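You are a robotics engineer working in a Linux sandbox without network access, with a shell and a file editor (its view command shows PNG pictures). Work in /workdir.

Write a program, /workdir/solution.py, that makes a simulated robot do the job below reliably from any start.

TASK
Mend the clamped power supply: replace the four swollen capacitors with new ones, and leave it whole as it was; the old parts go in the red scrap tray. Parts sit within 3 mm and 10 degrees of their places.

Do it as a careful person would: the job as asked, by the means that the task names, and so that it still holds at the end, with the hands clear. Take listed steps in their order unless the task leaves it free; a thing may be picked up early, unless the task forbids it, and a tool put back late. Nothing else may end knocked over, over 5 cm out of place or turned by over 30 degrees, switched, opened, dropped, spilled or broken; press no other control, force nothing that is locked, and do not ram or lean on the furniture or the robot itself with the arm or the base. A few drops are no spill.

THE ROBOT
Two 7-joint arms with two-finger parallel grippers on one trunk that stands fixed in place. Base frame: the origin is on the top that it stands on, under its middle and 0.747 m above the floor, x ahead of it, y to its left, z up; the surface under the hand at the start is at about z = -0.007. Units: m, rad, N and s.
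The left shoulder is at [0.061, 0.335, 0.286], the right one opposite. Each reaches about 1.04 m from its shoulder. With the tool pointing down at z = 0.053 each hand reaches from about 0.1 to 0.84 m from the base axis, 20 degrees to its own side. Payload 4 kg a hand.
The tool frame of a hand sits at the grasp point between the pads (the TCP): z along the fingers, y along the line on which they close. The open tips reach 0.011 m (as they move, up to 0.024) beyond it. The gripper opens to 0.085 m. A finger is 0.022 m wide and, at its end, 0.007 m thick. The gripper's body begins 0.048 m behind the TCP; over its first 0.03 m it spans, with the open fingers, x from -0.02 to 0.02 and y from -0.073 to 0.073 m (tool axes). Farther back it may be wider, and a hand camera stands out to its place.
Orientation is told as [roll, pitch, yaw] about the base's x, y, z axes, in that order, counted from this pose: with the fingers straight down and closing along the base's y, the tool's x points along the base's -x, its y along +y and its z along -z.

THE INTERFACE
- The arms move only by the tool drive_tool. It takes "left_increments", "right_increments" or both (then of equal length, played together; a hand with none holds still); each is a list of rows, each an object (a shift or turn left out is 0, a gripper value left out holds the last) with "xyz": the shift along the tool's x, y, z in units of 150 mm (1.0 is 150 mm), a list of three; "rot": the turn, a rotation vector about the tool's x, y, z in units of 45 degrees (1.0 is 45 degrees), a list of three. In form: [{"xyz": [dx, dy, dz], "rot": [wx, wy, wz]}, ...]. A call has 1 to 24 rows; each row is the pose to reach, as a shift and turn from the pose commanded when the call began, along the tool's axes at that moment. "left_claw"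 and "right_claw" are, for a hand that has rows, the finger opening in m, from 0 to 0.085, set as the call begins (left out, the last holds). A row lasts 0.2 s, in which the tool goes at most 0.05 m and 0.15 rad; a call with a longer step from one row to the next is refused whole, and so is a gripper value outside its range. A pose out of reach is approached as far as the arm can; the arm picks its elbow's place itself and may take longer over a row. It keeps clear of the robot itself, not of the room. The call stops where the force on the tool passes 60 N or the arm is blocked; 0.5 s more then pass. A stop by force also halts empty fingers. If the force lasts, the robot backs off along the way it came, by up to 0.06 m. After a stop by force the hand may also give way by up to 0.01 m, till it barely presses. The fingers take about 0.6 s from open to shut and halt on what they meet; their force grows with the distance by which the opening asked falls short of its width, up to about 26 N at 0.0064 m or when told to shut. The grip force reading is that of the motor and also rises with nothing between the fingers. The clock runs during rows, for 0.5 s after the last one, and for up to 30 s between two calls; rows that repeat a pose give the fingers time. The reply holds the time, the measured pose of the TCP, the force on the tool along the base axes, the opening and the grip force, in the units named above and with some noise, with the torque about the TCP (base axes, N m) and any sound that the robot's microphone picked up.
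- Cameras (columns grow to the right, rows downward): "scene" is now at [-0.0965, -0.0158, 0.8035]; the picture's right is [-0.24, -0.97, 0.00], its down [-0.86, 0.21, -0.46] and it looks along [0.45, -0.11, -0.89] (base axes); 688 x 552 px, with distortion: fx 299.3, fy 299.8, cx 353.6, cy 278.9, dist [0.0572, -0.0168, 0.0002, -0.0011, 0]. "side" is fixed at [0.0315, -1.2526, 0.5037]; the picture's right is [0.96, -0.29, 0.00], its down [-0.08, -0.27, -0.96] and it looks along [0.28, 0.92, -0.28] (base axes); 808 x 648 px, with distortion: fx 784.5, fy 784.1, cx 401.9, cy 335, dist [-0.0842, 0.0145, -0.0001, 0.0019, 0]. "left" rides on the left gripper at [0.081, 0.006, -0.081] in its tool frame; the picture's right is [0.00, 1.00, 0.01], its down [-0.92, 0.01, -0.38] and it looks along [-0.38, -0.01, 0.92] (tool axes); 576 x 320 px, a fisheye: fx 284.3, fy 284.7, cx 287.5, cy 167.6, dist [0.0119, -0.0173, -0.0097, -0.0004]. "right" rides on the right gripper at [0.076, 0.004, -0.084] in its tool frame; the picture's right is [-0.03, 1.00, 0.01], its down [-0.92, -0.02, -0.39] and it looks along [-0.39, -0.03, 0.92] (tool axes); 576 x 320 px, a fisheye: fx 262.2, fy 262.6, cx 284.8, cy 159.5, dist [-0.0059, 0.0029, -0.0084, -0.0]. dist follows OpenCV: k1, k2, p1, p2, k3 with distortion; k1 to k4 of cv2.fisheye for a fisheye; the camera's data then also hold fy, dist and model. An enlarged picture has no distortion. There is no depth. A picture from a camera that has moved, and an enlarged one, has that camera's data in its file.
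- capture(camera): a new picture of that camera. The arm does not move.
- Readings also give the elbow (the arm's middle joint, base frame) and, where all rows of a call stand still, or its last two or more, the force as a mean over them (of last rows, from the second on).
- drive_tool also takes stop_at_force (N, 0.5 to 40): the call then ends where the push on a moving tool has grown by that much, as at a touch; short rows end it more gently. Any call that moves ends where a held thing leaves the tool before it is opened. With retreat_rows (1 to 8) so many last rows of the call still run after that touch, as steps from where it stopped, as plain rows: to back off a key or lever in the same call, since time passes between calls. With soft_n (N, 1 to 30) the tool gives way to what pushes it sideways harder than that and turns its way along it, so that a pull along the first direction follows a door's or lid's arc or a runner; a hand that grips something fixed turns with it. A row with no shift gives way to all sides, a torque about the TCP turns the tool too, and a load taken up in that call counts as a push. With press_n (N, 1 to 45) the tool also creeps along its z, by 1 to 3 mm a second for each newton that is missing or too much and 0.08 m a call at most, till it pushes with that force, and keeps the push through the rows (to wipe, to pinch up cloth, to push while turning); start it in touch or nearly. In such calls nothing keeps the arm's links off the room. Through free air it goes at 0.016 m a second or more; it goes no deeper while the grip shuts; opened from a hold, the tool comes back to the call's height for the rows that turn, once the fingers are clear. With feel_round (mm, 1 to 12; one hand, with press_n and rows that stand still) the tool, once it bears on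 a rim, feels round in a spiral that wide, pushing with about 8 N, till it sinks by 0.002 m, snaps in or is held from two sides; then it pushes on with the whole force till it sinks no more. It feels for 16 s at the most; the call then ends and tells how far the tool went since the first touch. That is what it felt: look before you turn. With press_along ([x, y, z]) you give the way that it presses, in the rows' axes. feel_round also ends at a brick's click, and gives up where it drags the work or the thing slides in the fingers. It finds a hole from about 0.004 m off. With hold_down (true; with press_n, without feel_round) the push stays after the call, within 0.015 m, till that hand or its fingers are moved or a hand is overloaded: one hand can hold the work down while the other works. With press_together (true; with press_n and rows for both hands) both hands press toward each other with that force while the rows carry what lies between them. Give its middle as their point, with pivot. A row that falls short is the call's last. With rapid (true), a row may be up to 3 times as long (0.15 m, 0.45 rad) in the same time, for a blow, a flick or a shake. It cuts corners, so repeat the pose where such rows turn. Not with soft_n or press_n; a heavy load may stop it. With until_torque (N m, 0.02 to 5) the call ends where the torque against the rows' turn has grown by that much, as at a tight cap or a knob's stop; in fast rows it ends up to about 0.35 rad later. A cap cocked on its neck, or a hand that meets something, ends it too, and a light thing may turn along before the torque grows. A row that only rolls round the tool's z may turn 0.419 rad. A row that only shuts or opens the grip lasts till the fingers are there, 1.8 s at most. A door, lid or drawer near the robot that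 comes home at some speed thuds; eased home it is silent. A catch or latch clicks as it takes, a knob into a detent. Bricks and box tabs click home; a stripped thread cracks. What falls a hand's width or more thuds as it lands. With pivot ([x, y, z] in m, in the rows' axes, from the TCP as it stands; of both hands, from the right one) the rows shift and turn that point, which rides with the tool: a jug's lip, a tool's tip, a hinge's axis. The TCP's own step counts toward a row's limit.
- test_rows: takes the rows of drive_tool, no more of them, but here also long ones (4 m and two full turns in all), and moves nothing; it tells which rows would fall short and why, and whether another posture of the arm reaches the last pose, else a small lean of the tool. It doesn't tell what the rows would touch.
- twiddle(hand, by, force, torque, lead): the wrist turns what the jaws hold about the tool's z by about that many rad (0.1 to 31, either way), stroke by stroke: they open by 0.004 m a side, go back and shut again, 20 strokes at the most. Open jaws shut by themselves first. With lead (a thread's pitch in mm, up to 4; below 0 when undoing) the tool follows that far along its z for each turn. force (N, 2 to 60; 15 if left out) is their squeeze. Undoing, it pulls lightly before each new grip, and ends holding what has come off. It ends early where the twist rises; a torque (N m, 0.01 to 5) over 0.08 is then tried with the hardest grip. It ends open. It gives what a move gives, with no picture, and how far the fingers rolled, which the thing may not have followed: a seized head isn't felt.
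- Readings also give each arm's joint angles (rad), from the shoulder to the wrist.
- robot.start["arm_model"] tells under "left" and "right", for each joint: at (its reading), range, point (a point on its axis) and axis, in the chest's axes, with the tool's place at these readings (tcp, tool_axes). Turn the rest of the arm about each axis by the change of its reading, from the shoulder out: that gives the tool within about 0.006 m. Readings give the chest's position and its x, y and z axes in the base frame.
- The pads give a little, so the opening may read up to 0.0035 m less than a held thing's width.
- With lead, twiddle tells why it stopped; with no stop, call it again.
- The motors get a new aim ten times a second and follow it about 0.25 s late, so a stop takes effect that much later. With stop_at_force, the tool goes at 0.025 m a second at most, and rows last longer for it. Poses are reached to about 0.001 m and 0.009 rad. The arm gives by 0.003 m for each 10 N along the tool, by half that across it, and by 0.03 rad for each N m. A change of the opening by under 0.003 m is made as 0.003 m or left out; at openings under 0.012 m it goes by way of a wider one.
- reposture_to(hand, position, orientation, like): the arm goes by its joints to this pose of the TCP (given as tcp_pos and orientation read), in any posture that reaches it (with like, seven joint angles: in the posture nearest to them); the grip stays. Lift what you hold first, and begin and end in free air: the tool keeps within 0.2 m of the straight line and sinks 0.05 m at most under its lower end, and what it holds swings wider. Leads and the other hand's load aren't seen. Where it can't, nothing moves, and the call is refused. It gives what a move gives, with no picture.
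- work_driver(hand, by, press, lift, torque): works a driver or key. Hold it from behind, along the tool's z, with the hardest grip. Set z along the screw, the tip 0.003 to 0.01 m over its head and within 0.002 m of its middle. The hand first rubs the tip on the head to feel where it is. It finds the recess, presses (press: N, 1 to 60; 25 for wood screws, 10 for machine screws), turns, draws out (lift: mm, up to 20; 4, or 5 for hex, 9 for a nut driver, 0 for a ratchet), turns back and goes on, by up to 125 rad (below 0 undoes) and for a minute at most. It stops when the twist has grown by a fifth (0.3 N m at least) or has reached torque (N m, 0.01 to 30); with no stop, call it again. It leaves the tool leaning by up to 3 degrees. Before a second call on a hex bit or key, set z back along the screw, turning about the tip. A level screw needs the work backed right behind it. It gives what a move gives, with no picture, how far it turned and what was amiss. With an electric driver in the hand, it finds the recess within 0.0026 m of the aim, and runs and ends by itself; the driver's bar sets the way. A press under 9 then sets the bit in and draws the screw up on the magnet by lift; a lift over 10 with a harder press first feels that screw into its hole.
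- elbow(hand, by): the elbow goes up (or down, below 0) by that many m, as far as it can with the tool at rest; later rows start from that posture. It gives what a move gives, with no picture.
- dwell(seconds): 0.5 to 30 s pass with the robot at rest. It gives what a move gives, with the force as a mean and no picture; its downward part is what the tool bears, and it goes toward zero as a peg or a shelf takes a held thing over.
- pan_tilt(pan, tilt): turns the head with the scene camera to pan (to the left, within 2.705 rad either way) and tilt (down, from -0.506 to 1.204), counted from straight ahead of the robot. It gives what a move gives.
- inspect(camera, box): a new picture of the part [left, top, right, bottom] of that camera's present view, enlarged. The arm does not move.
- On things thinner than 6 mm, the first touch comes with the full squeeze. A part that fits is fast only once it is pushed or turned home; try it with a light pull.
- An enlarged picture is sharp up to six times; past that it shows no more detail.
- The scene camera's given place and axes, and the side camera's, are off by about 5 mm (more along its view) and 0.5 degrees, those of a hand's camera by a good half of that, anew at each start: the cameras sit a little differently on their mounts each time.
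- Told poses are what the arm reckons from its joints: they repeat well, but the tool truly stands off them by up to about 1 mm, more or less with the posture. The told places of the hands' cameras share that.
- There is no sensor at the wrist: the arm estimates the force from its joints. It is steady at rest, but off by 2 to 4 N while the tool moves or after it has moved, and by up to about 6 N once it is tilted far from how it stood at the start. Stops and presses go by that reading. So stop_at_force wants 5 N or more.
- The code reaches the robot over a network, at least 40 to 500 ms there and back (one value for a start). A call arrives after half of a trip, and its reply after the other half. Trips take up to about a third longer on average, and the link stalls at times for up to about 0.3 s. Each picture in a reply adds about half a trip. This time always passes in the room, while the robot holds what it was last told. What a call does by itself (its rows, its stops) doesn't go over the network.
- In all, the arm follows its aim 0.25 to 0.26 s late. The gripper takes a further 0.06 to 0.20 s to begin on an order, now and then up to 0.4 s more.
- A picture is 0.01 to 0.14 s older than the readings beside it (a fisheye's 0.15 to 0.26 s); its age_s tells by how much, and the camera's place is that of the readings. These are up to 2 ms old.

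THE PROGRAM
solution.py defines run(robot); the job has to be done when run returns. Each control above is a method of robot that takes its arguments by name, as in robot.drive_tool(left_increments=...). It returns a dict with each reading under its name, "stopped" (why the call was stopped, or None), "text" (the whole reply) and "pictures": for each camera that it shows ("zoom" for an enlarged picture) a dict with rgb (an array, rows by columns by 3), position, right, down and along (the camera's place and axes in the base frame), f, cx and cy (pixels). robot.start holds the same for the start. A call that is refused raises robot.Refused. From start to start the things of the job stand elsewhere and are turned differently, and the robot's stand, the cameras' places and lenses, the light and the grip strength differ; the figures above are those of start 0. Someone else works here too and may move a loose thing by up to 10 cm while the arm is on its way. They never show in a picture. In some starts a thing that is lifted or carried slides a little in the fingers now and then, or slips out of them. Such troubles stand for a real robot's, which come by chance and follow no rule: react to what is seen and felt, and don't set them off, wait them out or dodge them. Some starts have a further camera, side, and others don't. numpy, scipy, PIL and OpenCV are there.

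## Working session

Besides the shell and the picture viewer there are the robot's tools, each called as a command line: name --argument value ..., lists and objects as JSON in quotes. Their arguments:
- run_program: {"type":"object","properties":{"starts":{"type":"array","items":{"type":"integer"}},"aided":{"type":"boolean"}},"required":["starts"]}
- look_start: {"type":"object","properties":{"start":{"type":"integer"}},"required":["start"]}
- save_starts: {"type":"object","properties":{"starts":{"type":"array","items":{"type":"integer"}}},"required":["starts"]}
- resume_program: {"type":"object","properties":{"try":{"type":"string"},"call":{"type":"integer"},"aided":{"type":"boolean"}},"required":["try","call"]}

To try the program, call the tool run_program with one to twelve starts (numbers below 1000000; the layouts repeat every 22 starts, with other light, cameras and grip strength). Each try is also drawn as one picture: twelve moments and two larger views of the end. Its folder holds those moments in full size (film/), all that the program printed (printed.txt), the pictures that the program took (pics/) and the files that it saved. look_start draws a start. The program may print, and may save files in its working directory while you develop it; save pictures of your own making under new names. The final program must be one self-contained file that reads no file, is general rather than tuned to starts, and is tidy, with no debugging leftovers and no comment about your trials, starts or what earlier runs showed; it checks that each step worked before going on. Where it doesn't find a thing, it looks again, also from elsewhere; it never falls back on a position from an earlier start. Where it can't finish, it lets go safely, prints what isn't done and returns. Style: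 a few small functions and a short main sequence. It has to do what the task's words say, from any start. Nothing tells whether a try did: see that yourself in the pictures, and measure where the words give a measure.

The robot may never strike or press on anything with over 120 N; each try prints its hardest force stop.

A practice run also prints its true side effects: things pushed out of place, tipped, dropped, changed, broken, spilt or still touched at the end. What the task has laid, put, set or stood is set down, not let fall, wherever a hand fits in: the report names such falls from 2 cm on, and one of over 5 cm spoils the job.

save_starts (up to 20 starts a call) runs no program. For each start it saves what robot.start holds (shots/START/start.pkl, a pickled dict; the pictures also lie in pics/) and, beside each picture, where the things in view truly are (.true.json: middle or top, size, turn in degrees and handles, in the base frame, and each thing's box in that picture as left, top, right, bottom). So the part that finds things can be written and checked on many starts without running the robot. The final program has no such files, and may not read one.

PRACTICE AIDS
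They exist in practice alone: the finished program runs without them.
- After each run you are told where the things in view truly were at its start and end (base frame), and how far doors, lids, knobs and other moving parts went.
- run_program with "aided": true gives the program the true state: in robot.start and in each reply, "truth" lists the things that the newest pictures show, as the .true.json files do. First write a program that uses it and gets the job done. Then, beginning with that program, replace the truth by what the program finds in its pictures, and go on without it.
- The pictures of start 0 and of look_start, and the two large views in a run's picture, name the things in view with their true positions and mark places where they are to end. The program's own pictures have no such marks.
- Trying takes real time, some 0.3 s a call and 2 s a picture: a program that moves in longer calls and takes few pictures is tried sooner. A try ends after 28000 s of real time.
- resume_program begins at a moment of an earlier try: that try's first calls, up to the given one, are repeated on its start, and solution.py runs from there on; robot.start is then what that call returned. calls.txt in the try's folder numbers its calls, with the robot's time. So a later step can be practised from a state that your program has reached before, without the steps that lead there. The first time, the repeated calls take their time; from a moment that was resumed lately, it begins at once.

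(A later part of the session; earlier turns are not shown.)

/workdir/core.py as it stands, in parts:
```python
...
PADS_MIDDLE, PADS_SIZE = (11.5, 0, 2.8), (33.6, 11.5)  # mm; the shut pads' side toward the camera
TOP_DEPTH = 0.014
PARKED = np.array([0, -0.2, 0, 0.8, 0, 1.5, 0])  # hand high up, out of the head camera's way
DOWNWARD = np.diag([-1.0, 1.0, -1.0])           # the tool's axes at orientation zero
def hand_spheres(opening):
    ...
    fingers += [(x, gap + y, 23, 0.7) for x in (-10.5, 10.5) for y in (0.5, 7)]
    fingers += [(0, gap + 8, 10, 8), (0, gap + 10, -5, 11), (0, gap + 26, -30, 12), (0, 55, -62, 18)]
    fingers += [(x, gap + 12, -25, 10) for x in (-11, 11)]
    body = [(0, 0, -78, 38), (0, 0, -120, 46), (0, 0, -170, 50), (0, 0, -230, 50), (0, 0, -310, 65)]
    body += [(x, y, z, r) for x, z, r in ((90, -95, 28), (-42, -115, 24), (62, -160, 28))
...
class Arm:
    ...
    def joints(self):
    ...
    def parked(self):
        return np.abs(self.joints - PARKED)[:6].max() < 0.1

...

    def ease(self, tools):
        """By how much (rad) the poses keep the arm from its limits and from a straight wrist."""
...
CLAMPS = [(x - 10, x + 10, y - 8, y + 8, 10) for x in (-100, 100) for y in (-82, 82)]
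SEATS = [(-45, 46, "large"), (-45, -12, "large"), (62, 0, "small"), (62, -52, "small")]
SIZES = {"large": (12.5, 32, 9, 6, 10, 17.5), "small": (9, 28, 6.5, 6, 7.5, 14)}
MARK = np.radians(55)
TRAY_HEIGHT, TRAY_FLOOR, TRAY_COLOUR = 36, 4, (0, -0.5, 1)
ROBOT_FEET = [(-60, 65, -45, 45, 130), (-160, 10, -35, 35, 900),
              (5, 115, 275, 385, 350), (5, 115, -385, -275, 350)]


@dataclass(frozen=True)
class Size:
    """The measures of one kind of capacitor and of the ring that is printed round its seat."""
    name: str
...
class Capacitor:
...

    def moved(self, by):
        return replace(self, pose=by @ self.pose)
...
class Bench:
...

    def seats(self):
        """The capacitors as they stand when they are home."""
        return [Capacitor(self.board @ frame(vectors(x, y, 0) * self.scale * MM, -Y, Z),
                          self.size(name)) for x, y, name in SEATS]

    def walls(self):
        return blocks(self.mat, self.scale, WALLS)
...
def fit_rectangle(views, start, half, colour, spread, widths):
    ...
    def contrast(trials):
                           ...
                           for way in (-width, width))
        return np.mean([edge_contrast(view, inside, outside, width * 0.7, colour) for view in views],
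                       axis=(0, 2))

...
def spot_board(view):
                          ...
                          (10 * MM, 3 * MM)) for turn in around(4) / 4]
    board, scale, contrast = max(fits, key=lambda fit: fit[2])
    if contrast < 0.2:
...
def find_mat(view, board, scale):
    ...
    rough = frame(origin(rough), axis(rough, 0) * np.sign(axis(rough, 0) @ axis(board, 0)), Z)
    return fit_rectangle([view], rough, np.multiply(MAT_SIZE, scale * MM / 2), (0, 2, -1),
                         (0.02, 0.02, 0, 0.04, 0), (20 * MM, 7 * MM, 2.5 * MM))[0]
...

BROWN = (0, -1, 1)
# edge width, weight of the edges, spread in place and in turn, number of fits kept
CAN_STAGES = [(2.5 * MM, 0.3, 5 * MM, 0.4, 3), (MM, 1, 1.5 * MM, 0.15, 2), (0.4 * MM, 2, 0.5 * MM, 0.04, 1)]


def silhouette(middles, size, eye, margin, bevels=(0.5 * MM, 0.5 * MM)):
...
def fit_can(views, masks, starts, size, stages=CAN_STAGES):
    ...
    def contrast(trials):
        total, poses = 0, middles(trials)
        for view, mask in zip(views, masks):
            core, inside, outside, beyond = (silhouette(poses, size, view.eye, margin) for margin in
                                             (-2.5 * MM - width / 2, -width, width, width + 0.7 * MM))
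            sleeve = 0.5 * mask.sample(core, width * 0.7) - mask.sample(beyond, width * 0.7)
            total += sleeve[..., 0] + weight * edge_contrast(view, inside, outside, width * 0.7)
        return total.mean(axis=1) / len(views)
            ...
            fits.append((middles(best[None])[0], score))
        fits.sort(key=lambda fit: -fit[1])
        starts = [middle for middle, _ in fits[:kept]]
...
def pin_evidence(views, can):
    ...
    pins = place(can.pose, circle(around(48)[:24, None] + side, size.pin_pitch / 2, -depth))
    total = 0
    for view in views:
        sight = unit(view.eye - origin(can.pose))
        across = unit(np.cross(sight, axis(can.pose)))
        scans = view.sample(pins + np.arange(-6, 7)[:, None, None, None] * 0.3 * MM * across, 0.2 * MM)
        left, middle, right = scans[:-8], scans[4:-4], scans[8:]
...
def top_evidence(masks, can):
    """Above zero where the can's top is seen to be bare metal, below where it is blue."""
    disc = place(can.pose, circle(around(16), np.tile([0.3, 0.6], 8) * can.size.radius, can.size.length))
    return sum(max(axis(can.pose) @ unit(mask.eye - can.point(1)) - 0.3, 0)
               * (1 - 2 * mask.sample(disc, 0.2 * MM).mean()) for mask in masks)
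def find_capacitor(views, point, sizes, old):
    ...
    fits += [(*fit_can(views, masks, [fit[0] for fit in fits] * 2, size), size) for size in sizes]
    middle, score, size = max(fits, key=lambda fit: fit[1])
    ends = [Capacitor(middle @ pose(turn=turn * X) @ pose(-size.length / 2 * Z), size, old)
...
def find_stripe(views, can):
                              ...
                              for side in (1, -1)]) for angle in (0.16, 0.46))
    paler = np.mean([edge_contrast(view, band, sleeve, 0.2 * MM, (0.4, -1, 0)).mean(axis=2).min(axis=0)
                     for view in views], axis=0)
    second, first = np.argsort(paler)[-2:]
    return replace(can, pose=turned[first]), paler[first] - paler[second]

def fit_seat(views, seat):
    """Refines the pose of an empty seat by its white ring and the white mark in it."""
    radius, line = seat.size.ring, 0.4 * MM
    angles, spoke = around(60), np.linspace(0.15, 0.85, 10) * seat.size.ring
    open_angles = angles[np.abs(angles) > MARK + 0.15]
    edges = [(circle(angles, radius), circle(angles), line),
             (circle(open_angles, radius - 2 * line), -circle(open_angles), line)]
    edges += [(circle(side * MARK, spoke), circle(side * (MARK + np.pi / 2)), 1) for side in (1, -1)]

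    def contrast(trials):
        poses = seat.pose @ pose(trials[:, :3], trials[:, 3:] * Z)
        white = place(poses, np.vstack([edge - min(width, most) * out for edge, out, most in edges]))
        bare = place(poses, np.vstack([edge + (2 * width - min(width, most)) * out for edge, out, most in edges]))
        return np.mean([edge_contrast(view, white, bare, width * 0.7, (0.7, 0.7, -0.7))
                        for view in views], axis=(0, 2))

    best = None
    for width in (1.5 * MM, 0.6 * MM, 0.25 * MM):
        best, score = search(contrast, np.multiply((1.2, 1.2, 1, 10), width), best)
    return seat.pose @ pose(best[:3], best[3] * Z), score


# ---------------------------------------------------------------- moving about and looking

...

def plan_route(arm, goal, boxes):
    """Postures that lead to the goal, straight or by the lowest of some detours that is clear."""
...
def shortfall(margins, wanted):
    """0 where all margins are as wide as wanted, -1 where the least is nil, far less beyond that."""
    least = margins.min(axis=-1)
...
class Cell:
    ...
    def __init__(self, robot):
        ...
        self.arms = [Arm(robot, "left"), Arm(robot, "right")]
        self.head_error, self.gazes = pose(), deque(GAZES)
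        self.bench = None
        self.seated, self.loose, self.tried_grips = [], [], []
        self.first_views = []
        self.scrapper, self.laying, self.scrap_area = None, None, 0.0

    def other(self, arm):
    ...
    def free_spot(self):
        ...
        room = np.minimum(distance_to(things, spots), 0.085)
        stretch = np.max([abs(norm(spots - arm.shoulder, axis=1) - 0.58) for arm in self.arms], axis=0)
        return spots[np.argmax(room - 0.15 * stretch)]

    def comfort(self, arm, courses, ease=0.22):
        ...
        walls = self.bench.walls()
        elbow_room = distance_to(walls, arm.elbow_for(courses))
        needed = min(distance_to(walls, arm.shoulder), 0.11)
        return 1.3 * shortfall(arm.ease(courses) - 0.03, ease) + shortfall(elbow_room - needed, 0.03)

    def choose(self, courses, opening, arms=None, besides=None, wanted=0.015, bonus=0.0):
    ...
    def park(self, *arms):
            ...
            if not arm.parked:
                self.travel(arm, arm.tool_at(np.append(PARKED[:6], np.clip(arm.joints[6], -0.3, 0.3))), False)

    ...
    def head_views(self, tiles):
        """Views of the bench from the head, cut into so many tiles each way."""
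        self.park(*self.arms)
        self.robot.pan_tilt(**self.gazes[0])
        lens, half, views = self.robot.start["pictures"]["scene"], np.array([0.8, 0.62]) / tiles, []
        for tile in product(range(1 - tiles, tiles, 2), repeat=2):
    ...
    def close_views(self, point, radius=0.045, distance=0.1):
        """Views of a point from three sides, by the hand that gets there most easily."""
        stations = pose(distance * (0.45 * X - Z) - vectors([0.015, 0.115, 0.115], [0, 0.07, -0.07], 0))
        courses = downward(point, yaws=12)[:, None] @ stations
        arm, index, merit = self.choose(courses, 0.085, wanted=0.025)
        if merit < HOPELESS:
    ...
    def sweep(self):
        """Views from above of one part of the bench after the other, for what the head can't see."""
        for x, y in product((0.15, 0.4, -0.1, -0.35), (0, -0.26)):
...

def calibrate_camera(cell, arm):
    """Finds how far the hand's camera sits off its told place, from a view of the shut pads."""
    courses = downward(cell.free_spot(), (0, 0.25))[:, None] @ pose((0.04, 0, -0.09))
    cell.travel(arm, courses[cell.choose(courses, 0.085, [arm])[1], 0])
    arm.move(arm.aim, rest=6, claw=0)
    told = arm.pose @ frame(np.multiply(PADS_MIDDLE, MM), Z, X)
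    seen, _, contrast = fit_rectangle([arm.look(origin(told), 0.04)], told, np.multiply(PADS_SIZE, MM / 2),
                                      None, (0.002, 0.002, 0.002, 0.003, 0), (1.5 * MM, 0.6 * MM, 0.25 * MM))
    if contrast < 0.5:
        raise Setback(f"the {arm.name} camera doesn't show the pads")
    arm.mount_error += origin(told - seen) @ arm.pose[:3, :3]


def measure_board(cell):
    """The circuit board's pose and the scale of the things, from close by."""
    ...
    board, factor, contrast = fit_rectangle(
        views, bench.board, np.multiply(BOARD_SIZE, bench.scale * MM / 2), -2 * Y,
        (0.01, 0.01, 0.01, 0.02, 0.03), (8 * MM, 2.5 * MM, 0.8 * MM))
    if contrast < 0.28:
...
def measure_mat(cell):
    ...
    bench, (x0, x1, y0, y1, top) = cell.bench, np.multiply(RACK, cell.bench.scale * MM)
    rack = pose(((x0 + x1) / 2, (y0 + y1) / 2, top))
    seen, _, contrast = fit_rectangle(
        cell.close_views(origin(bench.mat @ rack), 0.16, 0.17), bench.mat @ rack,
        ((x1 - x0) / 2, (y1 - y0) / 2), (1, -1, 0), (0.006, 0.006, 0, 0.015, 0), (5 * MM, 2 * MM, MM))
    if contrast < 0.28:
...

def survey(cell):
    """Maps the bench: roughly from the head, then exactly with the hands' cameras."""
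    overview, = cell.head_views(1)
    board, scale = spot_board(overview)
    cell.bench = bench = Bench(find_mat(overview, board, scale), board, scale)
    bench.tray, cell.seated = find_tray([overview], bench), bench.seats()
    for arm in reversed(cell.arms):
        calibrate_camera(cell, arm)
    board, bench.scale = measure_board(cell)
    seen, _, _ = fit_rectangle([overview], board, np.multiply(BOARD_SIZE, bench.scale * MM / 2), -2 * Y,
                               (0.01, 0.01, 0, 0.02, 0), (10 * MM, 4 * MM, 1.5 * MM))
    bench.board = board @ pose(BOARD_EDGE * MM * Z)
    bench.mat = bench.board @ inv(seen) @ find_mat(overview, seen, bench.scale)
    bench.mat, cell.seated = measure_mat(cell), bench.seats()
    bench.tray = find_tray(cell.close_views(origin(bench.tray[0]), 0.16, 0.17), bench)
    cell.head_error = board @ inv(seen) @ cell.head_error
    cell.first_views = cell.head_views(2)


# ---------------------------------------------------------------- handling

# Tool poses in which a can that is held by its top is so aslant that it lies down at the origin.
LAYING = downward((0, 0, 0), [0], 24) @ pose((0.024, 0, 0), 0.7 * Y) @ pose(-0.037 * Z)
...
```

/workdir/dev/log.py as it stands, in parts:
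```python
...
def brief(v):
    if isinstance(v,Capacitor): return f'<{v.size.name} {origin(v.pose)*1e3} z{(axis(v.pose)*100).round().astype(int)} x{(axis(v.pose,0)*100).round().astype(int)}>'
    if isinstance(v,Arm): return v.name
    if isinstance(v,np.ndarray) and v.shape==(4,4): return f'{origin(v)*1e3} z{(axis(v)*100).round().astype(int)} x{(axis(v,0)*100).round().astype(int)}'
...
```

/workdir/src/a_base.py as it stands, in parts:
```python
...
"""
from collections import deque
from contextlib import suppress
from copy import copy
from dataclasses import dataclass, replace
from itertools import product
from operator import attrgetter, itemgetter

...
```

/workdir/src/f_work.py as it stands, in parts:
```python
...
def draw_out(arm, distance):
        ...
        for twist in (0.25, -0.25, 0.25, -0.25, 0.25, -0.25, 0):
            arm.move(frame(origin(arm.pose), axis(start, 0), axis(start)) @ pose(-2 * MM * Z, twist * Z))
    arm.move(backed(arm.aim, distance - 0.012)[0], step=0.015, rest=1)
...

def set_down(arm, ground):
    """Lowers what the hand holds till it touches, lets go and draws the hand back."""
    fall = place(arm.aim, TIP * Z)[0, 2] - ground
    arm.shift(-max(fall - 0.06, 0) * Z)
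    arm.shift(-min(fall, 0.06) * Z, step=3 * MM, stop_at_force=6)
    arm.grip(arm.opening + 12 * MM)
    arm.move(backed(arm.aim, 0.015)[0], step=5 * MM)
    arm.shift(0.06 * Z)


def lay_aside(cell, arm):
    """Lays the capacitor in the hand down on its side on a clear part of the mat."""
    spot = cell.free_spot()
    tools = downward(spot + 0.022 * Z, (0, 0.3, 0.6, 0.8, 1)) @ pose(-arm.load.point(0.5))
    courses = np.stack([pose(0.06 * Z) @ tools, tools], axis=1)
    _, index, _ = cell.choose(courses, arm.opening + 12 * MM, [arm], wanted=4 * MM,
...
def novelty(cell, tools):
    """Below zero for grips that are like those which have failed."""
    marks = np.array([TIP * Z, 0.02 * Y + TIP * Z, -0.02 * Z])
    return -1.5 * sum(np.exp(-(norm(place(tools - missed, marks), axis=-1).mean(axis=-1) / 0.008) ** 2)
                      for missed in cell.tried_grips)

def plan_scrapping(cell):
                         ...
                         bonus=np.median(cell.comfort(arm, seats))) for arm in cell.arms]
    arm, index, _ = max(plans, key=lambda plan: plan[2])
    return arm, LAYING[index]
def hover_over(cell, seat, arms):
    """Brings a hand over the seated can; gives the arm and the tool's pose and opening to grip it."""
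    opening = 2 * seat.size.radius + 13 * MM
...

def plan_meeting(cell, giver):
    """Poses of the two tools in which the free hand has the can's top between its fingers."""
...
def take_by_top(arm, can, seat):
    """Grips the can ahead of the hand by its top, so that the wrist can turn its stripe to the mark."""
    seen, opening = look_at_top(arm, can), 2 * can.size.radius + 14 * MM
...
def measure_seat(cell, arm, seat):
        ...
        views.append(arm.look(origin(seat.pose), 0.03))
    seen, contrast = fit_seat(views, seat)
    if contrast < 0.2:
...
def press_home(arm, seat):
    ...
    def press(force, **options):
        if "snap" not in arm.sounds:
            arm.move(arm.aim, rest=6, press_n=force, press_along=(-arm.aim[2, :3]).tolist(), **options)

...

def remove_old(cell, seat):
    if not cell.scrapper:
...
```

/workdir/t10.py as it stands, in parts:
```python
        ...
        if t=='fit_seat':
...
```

```bash
cd /workdir && python - <<'E'
from ed import *
sub('b_arm','''    fingers += [(0, gap + 8, 10, 8), (0, gap + 10, -5, 11), (0, gap + 26, -30, 12), (0, 55, -62, 18)]
    fingers += [(x, gap + 12, -25, 10) for x in (-11, 11)]
''','''    fingers += [(0, gap + 8, 10, 8), (0, gap + 10, -5, 11), (0, gap + 26, -30, 12)]
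    fingers += [(x, gap + 12, -25, 10) for x in (-11, 11)] + [(0, 55, -62, 18)]
''')
sub('b_arm','''TOP_DEPTH = 0.014
''','''TOP_DEPTH = 0.014                               # how far the tips reach down a can from its top
''')
sub('c_bench','''        return np.mean([edge_contrast(view, inside, outside, width * 0.7, colour) for view in views],
                       axis=(0, 2))''','''        return np.mean([edge_contrast(view, inside, outside, width * 0.7, colour)
                        for view in views], axis=(0, 2))''')
sub('c_bench','''SEATS = [(-45, 46, "large"), (-45, -12, "large"), (62, 0, "small"), (62, -52, "small")]
''','''SEATS = {"C2": (-45, 46, "large"), "C1": (-45, -12, "large"),
         "C4": (62, 0, "small"), "C3": (62, -52, "small")}      # in the leaflet's order
''')
sub('c_bench','MARK = np.radians(55)\n','MARK = np.radians(55)                           # half the angle of the white sector in a seat\n')
func('c_bench','seats','''
    def seats(self):
        """The capacitors, by name, as they stand when they are home."""
        return {name: Capacitor(self.board @ frame(vectors(x, y, 0) * self.scale * MM, -Y, Z),
                                self.size(kind)) for name, (x, y, kind) in SEATS.items()}
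''')
# ---- parts
sub('d_parts','''CAN_STAGES = [(2.5 * MM, 0.3, 5 * MM, 0.4, 3), (MM, 1, 1.5 * MM, 0.15, 2), (0.4 * MM, 2, 0.5 * MM, 0.04, 1)]''','''CAN_STAGES = [(2.5 * MM, 0.3, 5 * MM, 0.4, 3),
              (1.0 * MM, 1, 1.5 * MM, 0.15, 2),
              (0.4 * MM, 2, 0.5 * MM, 0.04, 1)]''')
sub('d_parts','''        total, poses = 0, middles(trials)
        for view, mask in zip(views, masks):
            core, inside, outside, beyond = (silhouette(poses, size, view.eye, margin) for margin in
                                             (-2.5 * MM - width / 2, -width, width, width + 0.7 * MM))
''','''        total, poses = 0, middles(trials)
        margins = (-2.5 * MM - width / 2, -width, width, width + 0.7 * MM)
        for view, mask in zip(views, masks):
            core, inside, outside, beyond = (silhouette(poses, size, view.eye, margin)
                                             for margin in margins)
''')
sub('d_parts','''    total = 0
    for view in views:
        sight''','''    total, offsets = 0, np.arange(-6, 7).reshape(-1, 1, 1, 1) * 0.3 * MM
    for view in views:
        sight''')
sub('d_parts','np.arange(-6, 7)[:, None, None, None] * 0.3 * MM * across','offsets * across')
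sub('d_parts','''    disc = place(can.pose, circle(around(16), np.tile([0.3, 0.6], 8) * can.size.radius, can.size.length))
''','''    radii = np.tile([0.3, 0.6], 8) * can.size.radius
    disc = place(can.pose, circle(around(16), radii, can.size.length))
''')
func('d_parts','fit_top','''
def align_with_cross(views, can):
    """The can turned so that its x lies along the nearest arm of the cross on its top."""
    turned, arm = can.pose @ pose(turn=around(720)[:, None] * Z), np.linspace(0.2, 0.75, 10)
    line, *beside = (place(turned, vectors(arm * can.size.disc, side * 0.8 * MM, can.size.length))
                     for side in (0, 1, -1))
    darker = sum(edge_contrast(view, side, line, 0.3 * MM, X).mean(axis=1)
                 for view in views for side in beside)
    return replace(can, pose=turned[270 + np.roll(darker, 90).reshape(4, -1).sum(axis=0).argmax()])


def fit_top(views, can, shift, tilt):
    """Refines the pose of a new capacitor whose top is in sight; also gives the fit's score.

    Shift and tilt tell how unsure the pose is.
    """
    size, bevels = can.size, (0.3 * MM, 0.7 * MM)
    weights = np.repeat([0.5, 0.15, 0.175, 0.175], 12) / 12

    def middles(trials):
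        tops = pose(trials[:, :3] + size.length * Z, vectors(trials[:, 3], trials[:, 4], 0))
        return can.pose @ tops @ pose(-size.length / 2 * Z)

    def contrast(trials):
        total, poses, margins = 0, middles(trials), (-width, width)
        rims = [place(poses, circle(around(40), size.disc + margin, size.length / 2))
                for margin in margins]
        for view in views:
            outlines = [silhouette(poses, size, view.eye, margin, bevels) for margin in margins]
            total += edge_contrast(view, *rims, width * 0.7, (0.5, -1, 0)).mean(axis=1)
            total += edge_contrast(view, *outlines, width * 0.7, (-0.5, 2, 0)) @ weights
        return total / len(views) - 0.01 * norm(trials[:, 3:] / tilt, axis=1) ** 2

    best = None
    for width, share in ((1.3 * MM, 1), (0.6 * MM, 0.4), (0.22 * MM * len(views), 0.2)):
        best, score = search(contrast, share * np.repeat([shift, tilt], [3, 2]), best, count=320)
    fitted = replace(can, pose=middles(best[None])[0] @ pose(-size.length / 2 * Z))
    return align_with_cross(views, fitted), score
''')
sub('d_parts','''    paler = np.mean([edge_contrast(view, band, sleeve, 0.2 * MM, (0.4, -1, 0)).mean(axis=2).min(axis=0)
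                     for view in views], axis=0)
''','''    edges = np.array([edge_contrast(view, band, sleeve, 0.2 * MM, (0.4, -1, 0)) for view in views])
    paler = edges.mean(axis=3).min(axis=1).mean(axis=0)
''')
func('d_parts','fit_seat','''
def fit_seat(views, seat):
    """The pose of an empty seat, from its white ring and the white mark in it, and the contrast."""
    radius, line = seat.size.ring, 0.4 * MM
    angles, spoke = around(60), np.linspace(0.15, 0.85, 10) * seat.size.ring
    unmarked, sides = angles[np.abs(angles) > MARK + 0.15], np.repeat([1, -1], len(spoke))
    edges = np.vstack([circle(angles, radius), circle(unmarked, radius - 2 * line),
                       circle(sides * MARK, np.tile(spoke, 2))])
    outward = np.vstack([circle(angles), -circle(unmarked), circle(sides * (MARK + np.pi / 2))])
    depths = np.repeat([line, np.inf], [len(edges) - len(sides), len(sides)])[:, None]

    def contrast(trials):
        poses = seat.pose @ pose(trials[:, :3], trials[:, 3:] * Z)
        inside = edges - np.minimum(width, depths) * outward
        white, bare = place(poses, inside), place(poses, inside + 2 * width * outward)
        return np.mean([edge_contrast(view, white, bare, width * 0.7, (0.7, 0.7, -0.7))
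                        for view in views], axis=(0, 2))

    best = None
    for width in (1.5 * MM, 0.6 * MM, 0.25 * MM):
        best, score = search(contrast, np.multiply((1.2, 1.2, 1, 10), width), best)
    return seat.pose @ pose(best[:3], best[3] * Z), score
''')
# ---- cell
func('e_cell','plan_route','''
def detours(arm, goal, spread):
    """Routes to the goal by two stops each, which lie about the spread off the straight way."""
    shares = np.sort(RANDOM.uniform(-0.3, 1.3, (60, 2, 2)).clip(0, 1), axis=1)
    on_way = arm.tool_at(arm.joints + shares.repeat([6, 1], axis=2) * (goal - arm.joints))
    stops = pose(spread * (Z + RANDOM.normal(0, 0.6, (60, 2, 3)))) @ on_way
    ease = arm.ease(stops).min(axis=1)
    postures = arm.joints_for(stops[ease >= min(ease.max(), 0.03)])
    return np.array([[arm.joints, *between, goal] for between in postures])


def plan_route(arm, goal, boxes):
    """Postures that lead to the goal, straight or by the lowest of some detours that is clear."""
    routes = np.array([[arm.joints, goal]])
    end_middles, end_rooms = sphere_room(boxes, arm.tool_at(routes[0]), arm.opening)
    for spread in (0.02, 0.04, 0.06, 0.09, 0.13, 0.18, 0.25, 0.25, 0.25, 0):
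        ways = np.hstack(np.linspace(routes[:, :-1], routes[:, 1:], 50 // len(routes[0])))
        tools = arm.tool_at(ways)
        middles, rooms = sphere_room(boxes, tools, arm.opening)
        needed = (end_rooms + 0.15 * norm(middles[:, :, None] - end_middles, axis=-1)).min(axis=2)
        clear = np.all(rooms > np.minimum(needed - 4 * MM, 0.03), axis=(1, 2))
        if clear.any():
            lengths = norm(np.diff(routes, axis=1), axis=2).sum(axis=1)
            effort = origin(tools)[..., 2].max(axis=1) + 0.1 * lengths
            return routes[clear][effort[clear].argmin(), 1:]
        routes = detours(arm, goal, spread)
    raise Setback(f"the {arm.name} hand finds no clear way")
''')
sub('e_cell','-1 where the least is nil, far less beyond that.','-1 where the least is nil, far less beyond.')
sub('e_cell','''        stretch = np.max([abs(norm(spots - arm.shoulder, axis=1) - 0.58) for arm in self.arms], axis=0)
        return spots[np.argmax(room - 0.15 * stretch)]''','''        reaches = np.array([norm(spots - arm.shoulder, axis=1) for arm in self.arms])
        return spots[np.argmax(room - 0.15 * np.abs(reaches - 0.58).max(axis=0))]''')
sub('e_cell','''        elbow_room = distance_to(walls, arm.elbow_for(courses))
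        needed = min(distance_to(walls, arm.shoulder), 0.11)
        return 1.3 * shortfall(arm.ease(courses) - 0.03, ease) + shortfall(elbow_room - needed, 0.03)''','''        needed = min(distance_to(walls, arm.shoulder), 0.11)
        elbow_room = distance_to(walls, arm.elbow_for(courses)) - needed
        return 1.3 * shortfall(arm.ease(courses) - 0.03, ease) + shortfall(elbow_room, 0.03)''')
func('e_cell','choose','''
    def choose(self, courses, opening, arms, besides=None, wanted=0.015, bonus=0.0):
        """The best arm and course (by its index) for room, reach and an upright hand; its merit."""
        room = clearance(self.obstacles(besides), courses, opening)
        merits = bonus + 2 * shortfall(room, wanted) - lean_of(courses[:, 0]) + [
            self.comfort(arm, courses) - 0.08 * arm.turn_to(courses[:, 0]) for arm in arms]
        hand, index = np.unravel_index(merits.argmax(), merits.shape)
        return arms[hand], index, merits.max()
''')
sub('b_arm','    def ease(self','''    def turn_to(self, tools):
        """How far the joint that has the longest way must turn for each pose."""
        return np.abs(self.joints_for(tools) - self.joints).max(axis=-1)

    def ease(self''')
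sub('e_cell','''                self.travel(arm, arm.tool_at(np.append(PARKED[:6], np.clip(arm.joints[6], -0.3, 0.3))), False)''','''                roll = np.clip(arm.joints[6], -0.3, 0.3)
                self.travel(arm, arm.tool_at(np.append(PARKED, roll)), alone=False)''')
sub('b_arm','np.array([0, -0.2, 0, 0.8, 0, 1.5, 0])  # hand high up,','(0, -0.2, 0, 0.8, 0, 1.5)              # hand high up,')
sub('b_arm','np.abs(self.joints - PARKED)[:6].max()','np.abs(self.joints[:6] - PARKED).max()')
sub('e_cell','''        stations = pose(distance * (0.45 * X - Z) - vectors([0.015, 0.115, 0.115], [0, 0.07, -0.07], 0))
        courses = downward(point, yaws=12)[:, None] @ stations
        arm, index, merit = self.choose(courses, 0.085, wanted=0.025)''','''        triangle = vectors([-0.015, -0.115, -0.115], [0, -0.07, 0.07], 0)
        courses = downward(point, yaws=12)[:, None] @ pose(triangle + distance * (0.45 * X - Z))
        arm, index, merit = self.choose(courses, 0.085, self.arms, wanted=0.025)''')
sub('e_cell','''"""Views from above of one part of the bench after the other, for what the head can't see."""''','''"""A hand's views of one part of the bench after the other, for what the head can't see."""''')
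sub('e_cell','''        self.park(*self.arms)
        self.robot.pan_tilt(**self.gazes[0])
''','''        self.park(*self.arms)
        self.robot.pan_tilt(**self.gaze)
''')
sub('e_cell','''        self.head_error, self.gazes = pose(), deque(GAZES)
        self.bench = None
        self.seated, self.loose, self.tried_grips = [], [], []
        self.first_views = []
        self.scrapper, self.laying, self.scrap_area = None, None, 0.0
''','''        self.gazes, self.gaze, self.head_error = cycle(GAZES), None, None
        self.bench, self.seats, self.first_views = None, {}, []
        self.seated, self.loose, self.tried_grips = [], [], []
        self.scrapper, self.laying = None, None  # the arm that fills the tray, and how it does
        self.scrap_area = 0.0                    # how much of the tray's floor is covered
''')
sub('a_base','from collections import deque\n','')
sub('a_base','import product\n','import cycle, product\n')
func('e_cell','calibrate_camera','''
def calibrate_camera(cell, arm):
    """Finds how far the hand's camera sits off its told place, from a view of the shut pads."""
    courses = downward(cell.free_spot(), (0, 0.25))[:, None] @ pose((0.04, 0, -0.09))
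    cell.travel(arm, courses[cell.choose(courses, 0.085, [arm])[1], 0])
    arm.move(arm.aim, rest=6, claw=0)
    told = arm.pose @ frame(np.multiply(PADS_MIDDLE, MM), Z, X)
    seen, _, contrast = fit_rectangle(
        [arm.look(origin(told), 0.04)], told, np.multiply(PADS_SIZE, MM / 2), None,
        (0.002, 0.002, 0.002, 0.003, 0), (1.5 * MM, 0.6 * MM, 0.25 * MM))
    if contrast < 0.5:
        raise Setback(f"the {arm.name} camera doesn't show the pads")
    arm.mount_error += origin(told - seen) @ arm.pose[:3, :3]
''')
sub('e_cell','''    rack = pose(((x0 + x1) / 2, (y0 + y1) / 2, top))
    seen, _, contrast = fit_rectangle(
        cell.close_views(origin(bench.mat @ rack), 0.16, 0.17), bench.mat @ rack,
        ((x1 - x0) / 2, (y1 - y0) / 2), (1, -1, 0), (0.006, 0.006, 0, 0.015, 0), (5 * MM, 2 * MM, MM))''','''    rack, half = pose(((x0 + x1) / 2, (y0 + y1) / 2, top)), ((x1 - x0) / 2, (y1 - y0) / 2)
    views = cell.close_views(origin(bench.mat @ rack), 0.16, 0.17)
    seen, _, contrast = fit_rectangle(views, bench.mat @ rack, half, WOOD_COLOUR,
                                      (0.006, 0.006, 0, 0.015, 0), (5 * MM, 2 * MM, MM))''')
sub('e_cell','bench.scale * MM / 2), -2 * Y,\n        (0.01, 0.01, 0.01','bench.scale * MM / 2), BOARD_COLOUR,\n        (0.01, 0.01, 0.01')
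sub('c_bench','TRAY_HEIGHT, TRAY_FLOOR, TRAY_COLOUR = 36, 4, (0, -0.5, 1)\n','TRAY_HEIGHT, TRAY_FLOOR = 36, 4\n')
sub('c_bench','''-385, -275, 350)]
''','''-385, -275, 350)]

# Weights of a view's layers that set each thing off from what surrounds it.
BOARD_COLOUR, MAT_COLOUR, TRAY_COLOUR = (0, -2, 0), (0, 2, -1), (0, -0.5, 1)
WOOD_COLOUR, BROWN = (1, -1, 0), (0, -1, 1)
''')
sub('d_parts','BROWN = (0, -1, 1)\n','')
sub('c_bench','scale * MM / 2), (0, 2, -1),','scale * MM / 2), MAT_COLOUR,')
func('e_cell','survey','''
def survey(cell):
    """Maps the bench: roughly from the head, then exactly with the hands' cameras."""
    cell.gaze, cell.head_error = next(cell.gazes), pose()
    overview, = cell.head_views(1)
    board, scale = spot_board(overview)
    cell.bench = bench = Bench(find_mat(overview, board, scale), board, scale)
    bench.tray, cell.seated = find_tray([overview], bench), list(bench.seats().values())
    for arm in reversed(cell.arms):
        calibrate_camera(cell, arm)
    board, bench.scale = measure_board(cell)
    from_head, _, _ = fit_rectangle(
        [overview], board, np.multiply(BOARD_SIZE, bench.scale * MM / 2), BOARD_COLOUR,
        (0.01, 0.01, 0, 0.02, 0), (10 * MM, 4 * MM, 1.5 * MM))
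    cell.head_error = board @ inv(from_head)
    bench.board = board @ pose(BOARD_EDGE * MM * Z)
    bench.mat = bench.board @ inv(from_head) @ find_mat(overview, from_head, bench.scale)
    bench.mat = measure_mat(cell)
    bench.tray = find_tray(cell.close_views(origin(bench.tray[0]), 0.16, 0.17), bench)
    cell.seats, cell.first_views = bench.seats(), cell.head_views(2)
    cell.seated = list(cell.seats.values())
''')
# ---- work
sub('f_work','''            arm.move(frame(origin(arm.pose), axis(start, 0), axis(start)) @ pose(-2 * MM * Z, twist * Z))''','''            here = frame(origin(arm.pose), axis(start, 0), axis(start))
            arm.move(here @ pose(-2 * MM * Z, twist * Z))''')
func('f_work','set_down','''
def set_down(arm, ground):
    """Lowers what the hand holds till it touches, lets go and draws the hand back."""
    def height():
        return arm.load.moved(arm.pose).lowest() - ground

    arm.shift(-max(height() - 0.035, 0) * Z)
    for _ in range(3):
        arm.shift(-(height() + 0.012) * Z, step=3 * MM, stop_at_force=6)
        if height() < 8 * MM:
            break
    arm.grip(arm.opening + 12 * MM)
    arm.move(backed(arm.aim, 0.015)[0], step=5 * MM)
    arm.shift(0.06 * Z)
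''')
sub('c_bench','    def moved(self','''    def lowest(self):
        """The height of its lowest point."""
        rims = min(self.point(0)[2], self.point(1)[2]) - self.size.radius * norm(axis(self.pose)[:2])
        return min(rims, self.point(-self.size.pin_length / self.size.length)[2])

    def moved(self'''.replace("rims = min(self.point(0)[2], self.point(1)[2]) - self.size.radius * norm(axis(self.pose)[:2])\n        return min(rims, self.point(-self.size.pin_length / self.size.length)[2])","overhang = self.size.radius * norm(axis(self.pose)[:2])\n        pins = self.point(-self.size.pin_length / self.size.length)\n        return min(pins[2], self.point(0)[2] - overhang, self.point(1)[2] - overhang)"))
sub('f_work','''    return -1.5 * sum(np.exp(-(norm(place(tools - missed, marks), axis=-1).mean(axis=-1) / 0.008) ** 2)
                      for missed in cell.tried_grips)''','''    gaps = [norm(place(tools - tried, marks), axis=-1).mean(axis=-1) for tried in cell.tried_grips]
    return -1.5 * sum(np.exp(-(gap / 0.008) ** 2) for gap in gaps)''')
sub('f_work','like those which have failed','like those which were tried before')
sub('f_work',"gives the arm and the tool's pose and opening to grip it.","gives the arm, and the pose and opening to grip it.")
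func('f_work','plan_meeting','''
def clear_takes(giver):
    """Grips on the top of the giver's can, in its tool's frame, that keep the two hands apart."""
    takes = top_grips(giver.load, around(12), TOP_DEPTH)
    mine, theirs = hand_spheres(giver.opening), hand_spheres(giver.opening + 0.016)
    mine, theirs = mine[mine[:, 3] > 9 * MM], theirs[theirs[:, 3] > 9 * MM]
    middles = place(takes[:, None] @ pose(turn=np.outer((-0.4, 0, 0.4), Z)), theirs[:, :3])
    gaps = norm(middles[..., None, :] - mine[:, :3], axis=-1) - mine[:, 3] - theirs[:, 3:]
    gaps = gaps.min(axis=(1, 2, 3))
    return takes[gaps >= min(gaps.max(), 0.012)]


def plan_meeting(cell, giver):
    """Poses of the two tools in which the free hand has the can's top between its fingers."""
    taker, held, apart = cell.other(giver), giver.load, lean_of(giver.load.pose)
    x, y, z, heading, share = combinations((0.32, 0.38, 0.44), (-0.05, 0.03, 0.11, 0.19),
                                           (0.07, 0.11, 0.17), (-0.4, 0, 0.4), (0.35, 0.5, 0.65))
    across = circle(heading + np.sign(taker.shoulder[1]) * np.pi / 2)
    can_axes, fingers = (np.sin(tilt)[:, None] * across + np.cos(tilt)[:, None] * Z
                         for tilt in (apart * (1 - share), np.pi - apart * share))
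    tops = frame(vectors(x, y, z + origin(cell.bench.mat)[2]), fingers + 0.05 * X, can_axes)
    gives = tops[:, None] @ inv(frame(held.point(1), Z + 0.05 * X, axis(held.pose)))
    takes = gives @ clear_takes(giver)
    merit = -4 * z[:, None] - 0.1 * giver.turn_to(gives)
    for arm, courses in ((giver, backed(gives, 0.07, 0)), (taker, backed(takes, 0.06, 0))):
        room = clearance(cell.obstacles(), courses, 0.045)
        merit = merit + 3 * shortfall(room, 0.03) + cell.comfort(arm, courses, 0.4)
    meeting, grip = np.unravel_index(merit.argmax(), merit.shape)
    return gives[meeting, 0], takes[meeting, grip]
''')
sub('f_work',"Grips the can ahead of the hand by its top, so that the wrist can turn its stripe to the mark.","Grips the can ahead by its top, so that the wrist can turn its stripe to the seat's mark.")
sub('f_work','''            arm.move(arm.aim, rest=6, press_n=force, press_along=(-arm.aim[2, :3]).tolist(), **options)''','''            down = (-arm.aim[2, :3]).tolist()
            arm.move(arm.aim, rest=6, press_n=force, press_along=down, **options)''')
s=open('src/f_work.py').read()
s=s[:s.index('def remove_old(')]+'''def remove_old(cell, name):
    """Takes the swollen capacitor, from its seat or from where it has got to, into the tray."""
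    seat = cell.seats[name]
    if not cell.scrapper:
        cell.scrapper, cell.laying = plan_scrapping(cell)
    if seat in cell.seated:
        pull_out(cell, seat, [cell.scrapper])
    elif tray_has_more(cell, cell.scrapper, seat.size):
        return
    else:
        pick_up_stray(cell, cell.scrapper, seat)
    scrap(cell, cell.scrapper, seat.size)


def fit_new(cell, name):
    """Fits a new capacitor, and looks that it stands in the seat with its stripe to the mark."""
    seat, arms = cell.seats[name], cell.arms
    if seat not in cell.seated:
        arm = pick_up_new(cell, seat)
        seat.pose, arms = measure_seat(cell, arm, seat), [arm]
        press_home(arm, seat)
        cell.seated.append(seat)
    can = look_at_top(hover_over(cell, seat, arms)[0], seat)
    turn = rotation_vector(inv(seat.pose) @ can.pose)[2]
    if norm((can.point(1) - seat.point(1))[:2]) > 3 * MM or abs(turn) > np.radians(10):
        pull_out(cell, seat, arms)
        raise Setback("the new capacitor doesn't sit as it should")


def let_go(cell):
    """Draws the hands back from the work, lays down on the mat what they hold, and parks them."""
    for arm in sorted(cell.arms, key=attrgetter("holding")):
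        with suppress(Setback, cell.robot.Refused):
            if not arm.parked:
                arm.move(backed(arm.aim, 0.04)[0])
            if arm.holding:
                lay_aside(cell, arm)
            cell.park(arm)


def persist(cell, step):
    """Tries a step again and again, from cleared hands; the last setback is passed on."""
    for _ in range(ATTEMPTS - 1):
        with suppress(Setback, cell.robot.Refused):
            return step(cell)
        let_go(cell)
    return step(cell)


def run(robot):
    cell = Cell(robot)
    to_do = {"find the power supply and the tray": survey}
    to_do.update({f"scrap the swollen {name}": partial(remove_old, name=name) for name in SEATS})
    to_do.update({f"fit a new {name}": partial(fit_new, name=name) for name in SEATS})
    try:
        for task in list(to_do):
            persist(cell, to_do[task])
            del to_do[task]
    except (Setback, robot.Refused) as setback:
        print(f"Not done ({setback}): {'; '.join(to_do)}.")
    finally:
        let_go(cell)
'''
s=s.replace('key=lambda plan: plan[2]','key=itemgetter(2)'); open('src/f_work.py','w').write(s)
sub('a_base','from itertools','from functools import partial\nfrom itertools')
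sub('c_bench','key=lambda fit: fit[2]','key=itemgetter(2)')
sub('d_parts','max(fits, key=lambda fit: fit[1])','max(fits, key=itemgetter(1))')
sub('d_parts','fits.sort(key=lambda fit: -fit[1])','fits.sort(key=itemgetter(1), reverse=True)')
E
sed -i "s/    if isinstance(v,Arm): return v.name/    if isinstance(v,Arm): return v.name\n    if isinstance(v,Pick): return brief([v.merit,v.kind,v.arm,v.target,v.opening])/" dev/log.py
sed -i "s/origin(s\['out'\]\[0\].pose-s/origin(s['out'][0]-s/" t10.py
python build.py log mech; python lint.py; awk 'length>100{print FILENAME":"FNR": "$0}' src/*.py; cp -r src src_v3
```

```text
undefined set()
unused set()
lines 1479 long 0
```

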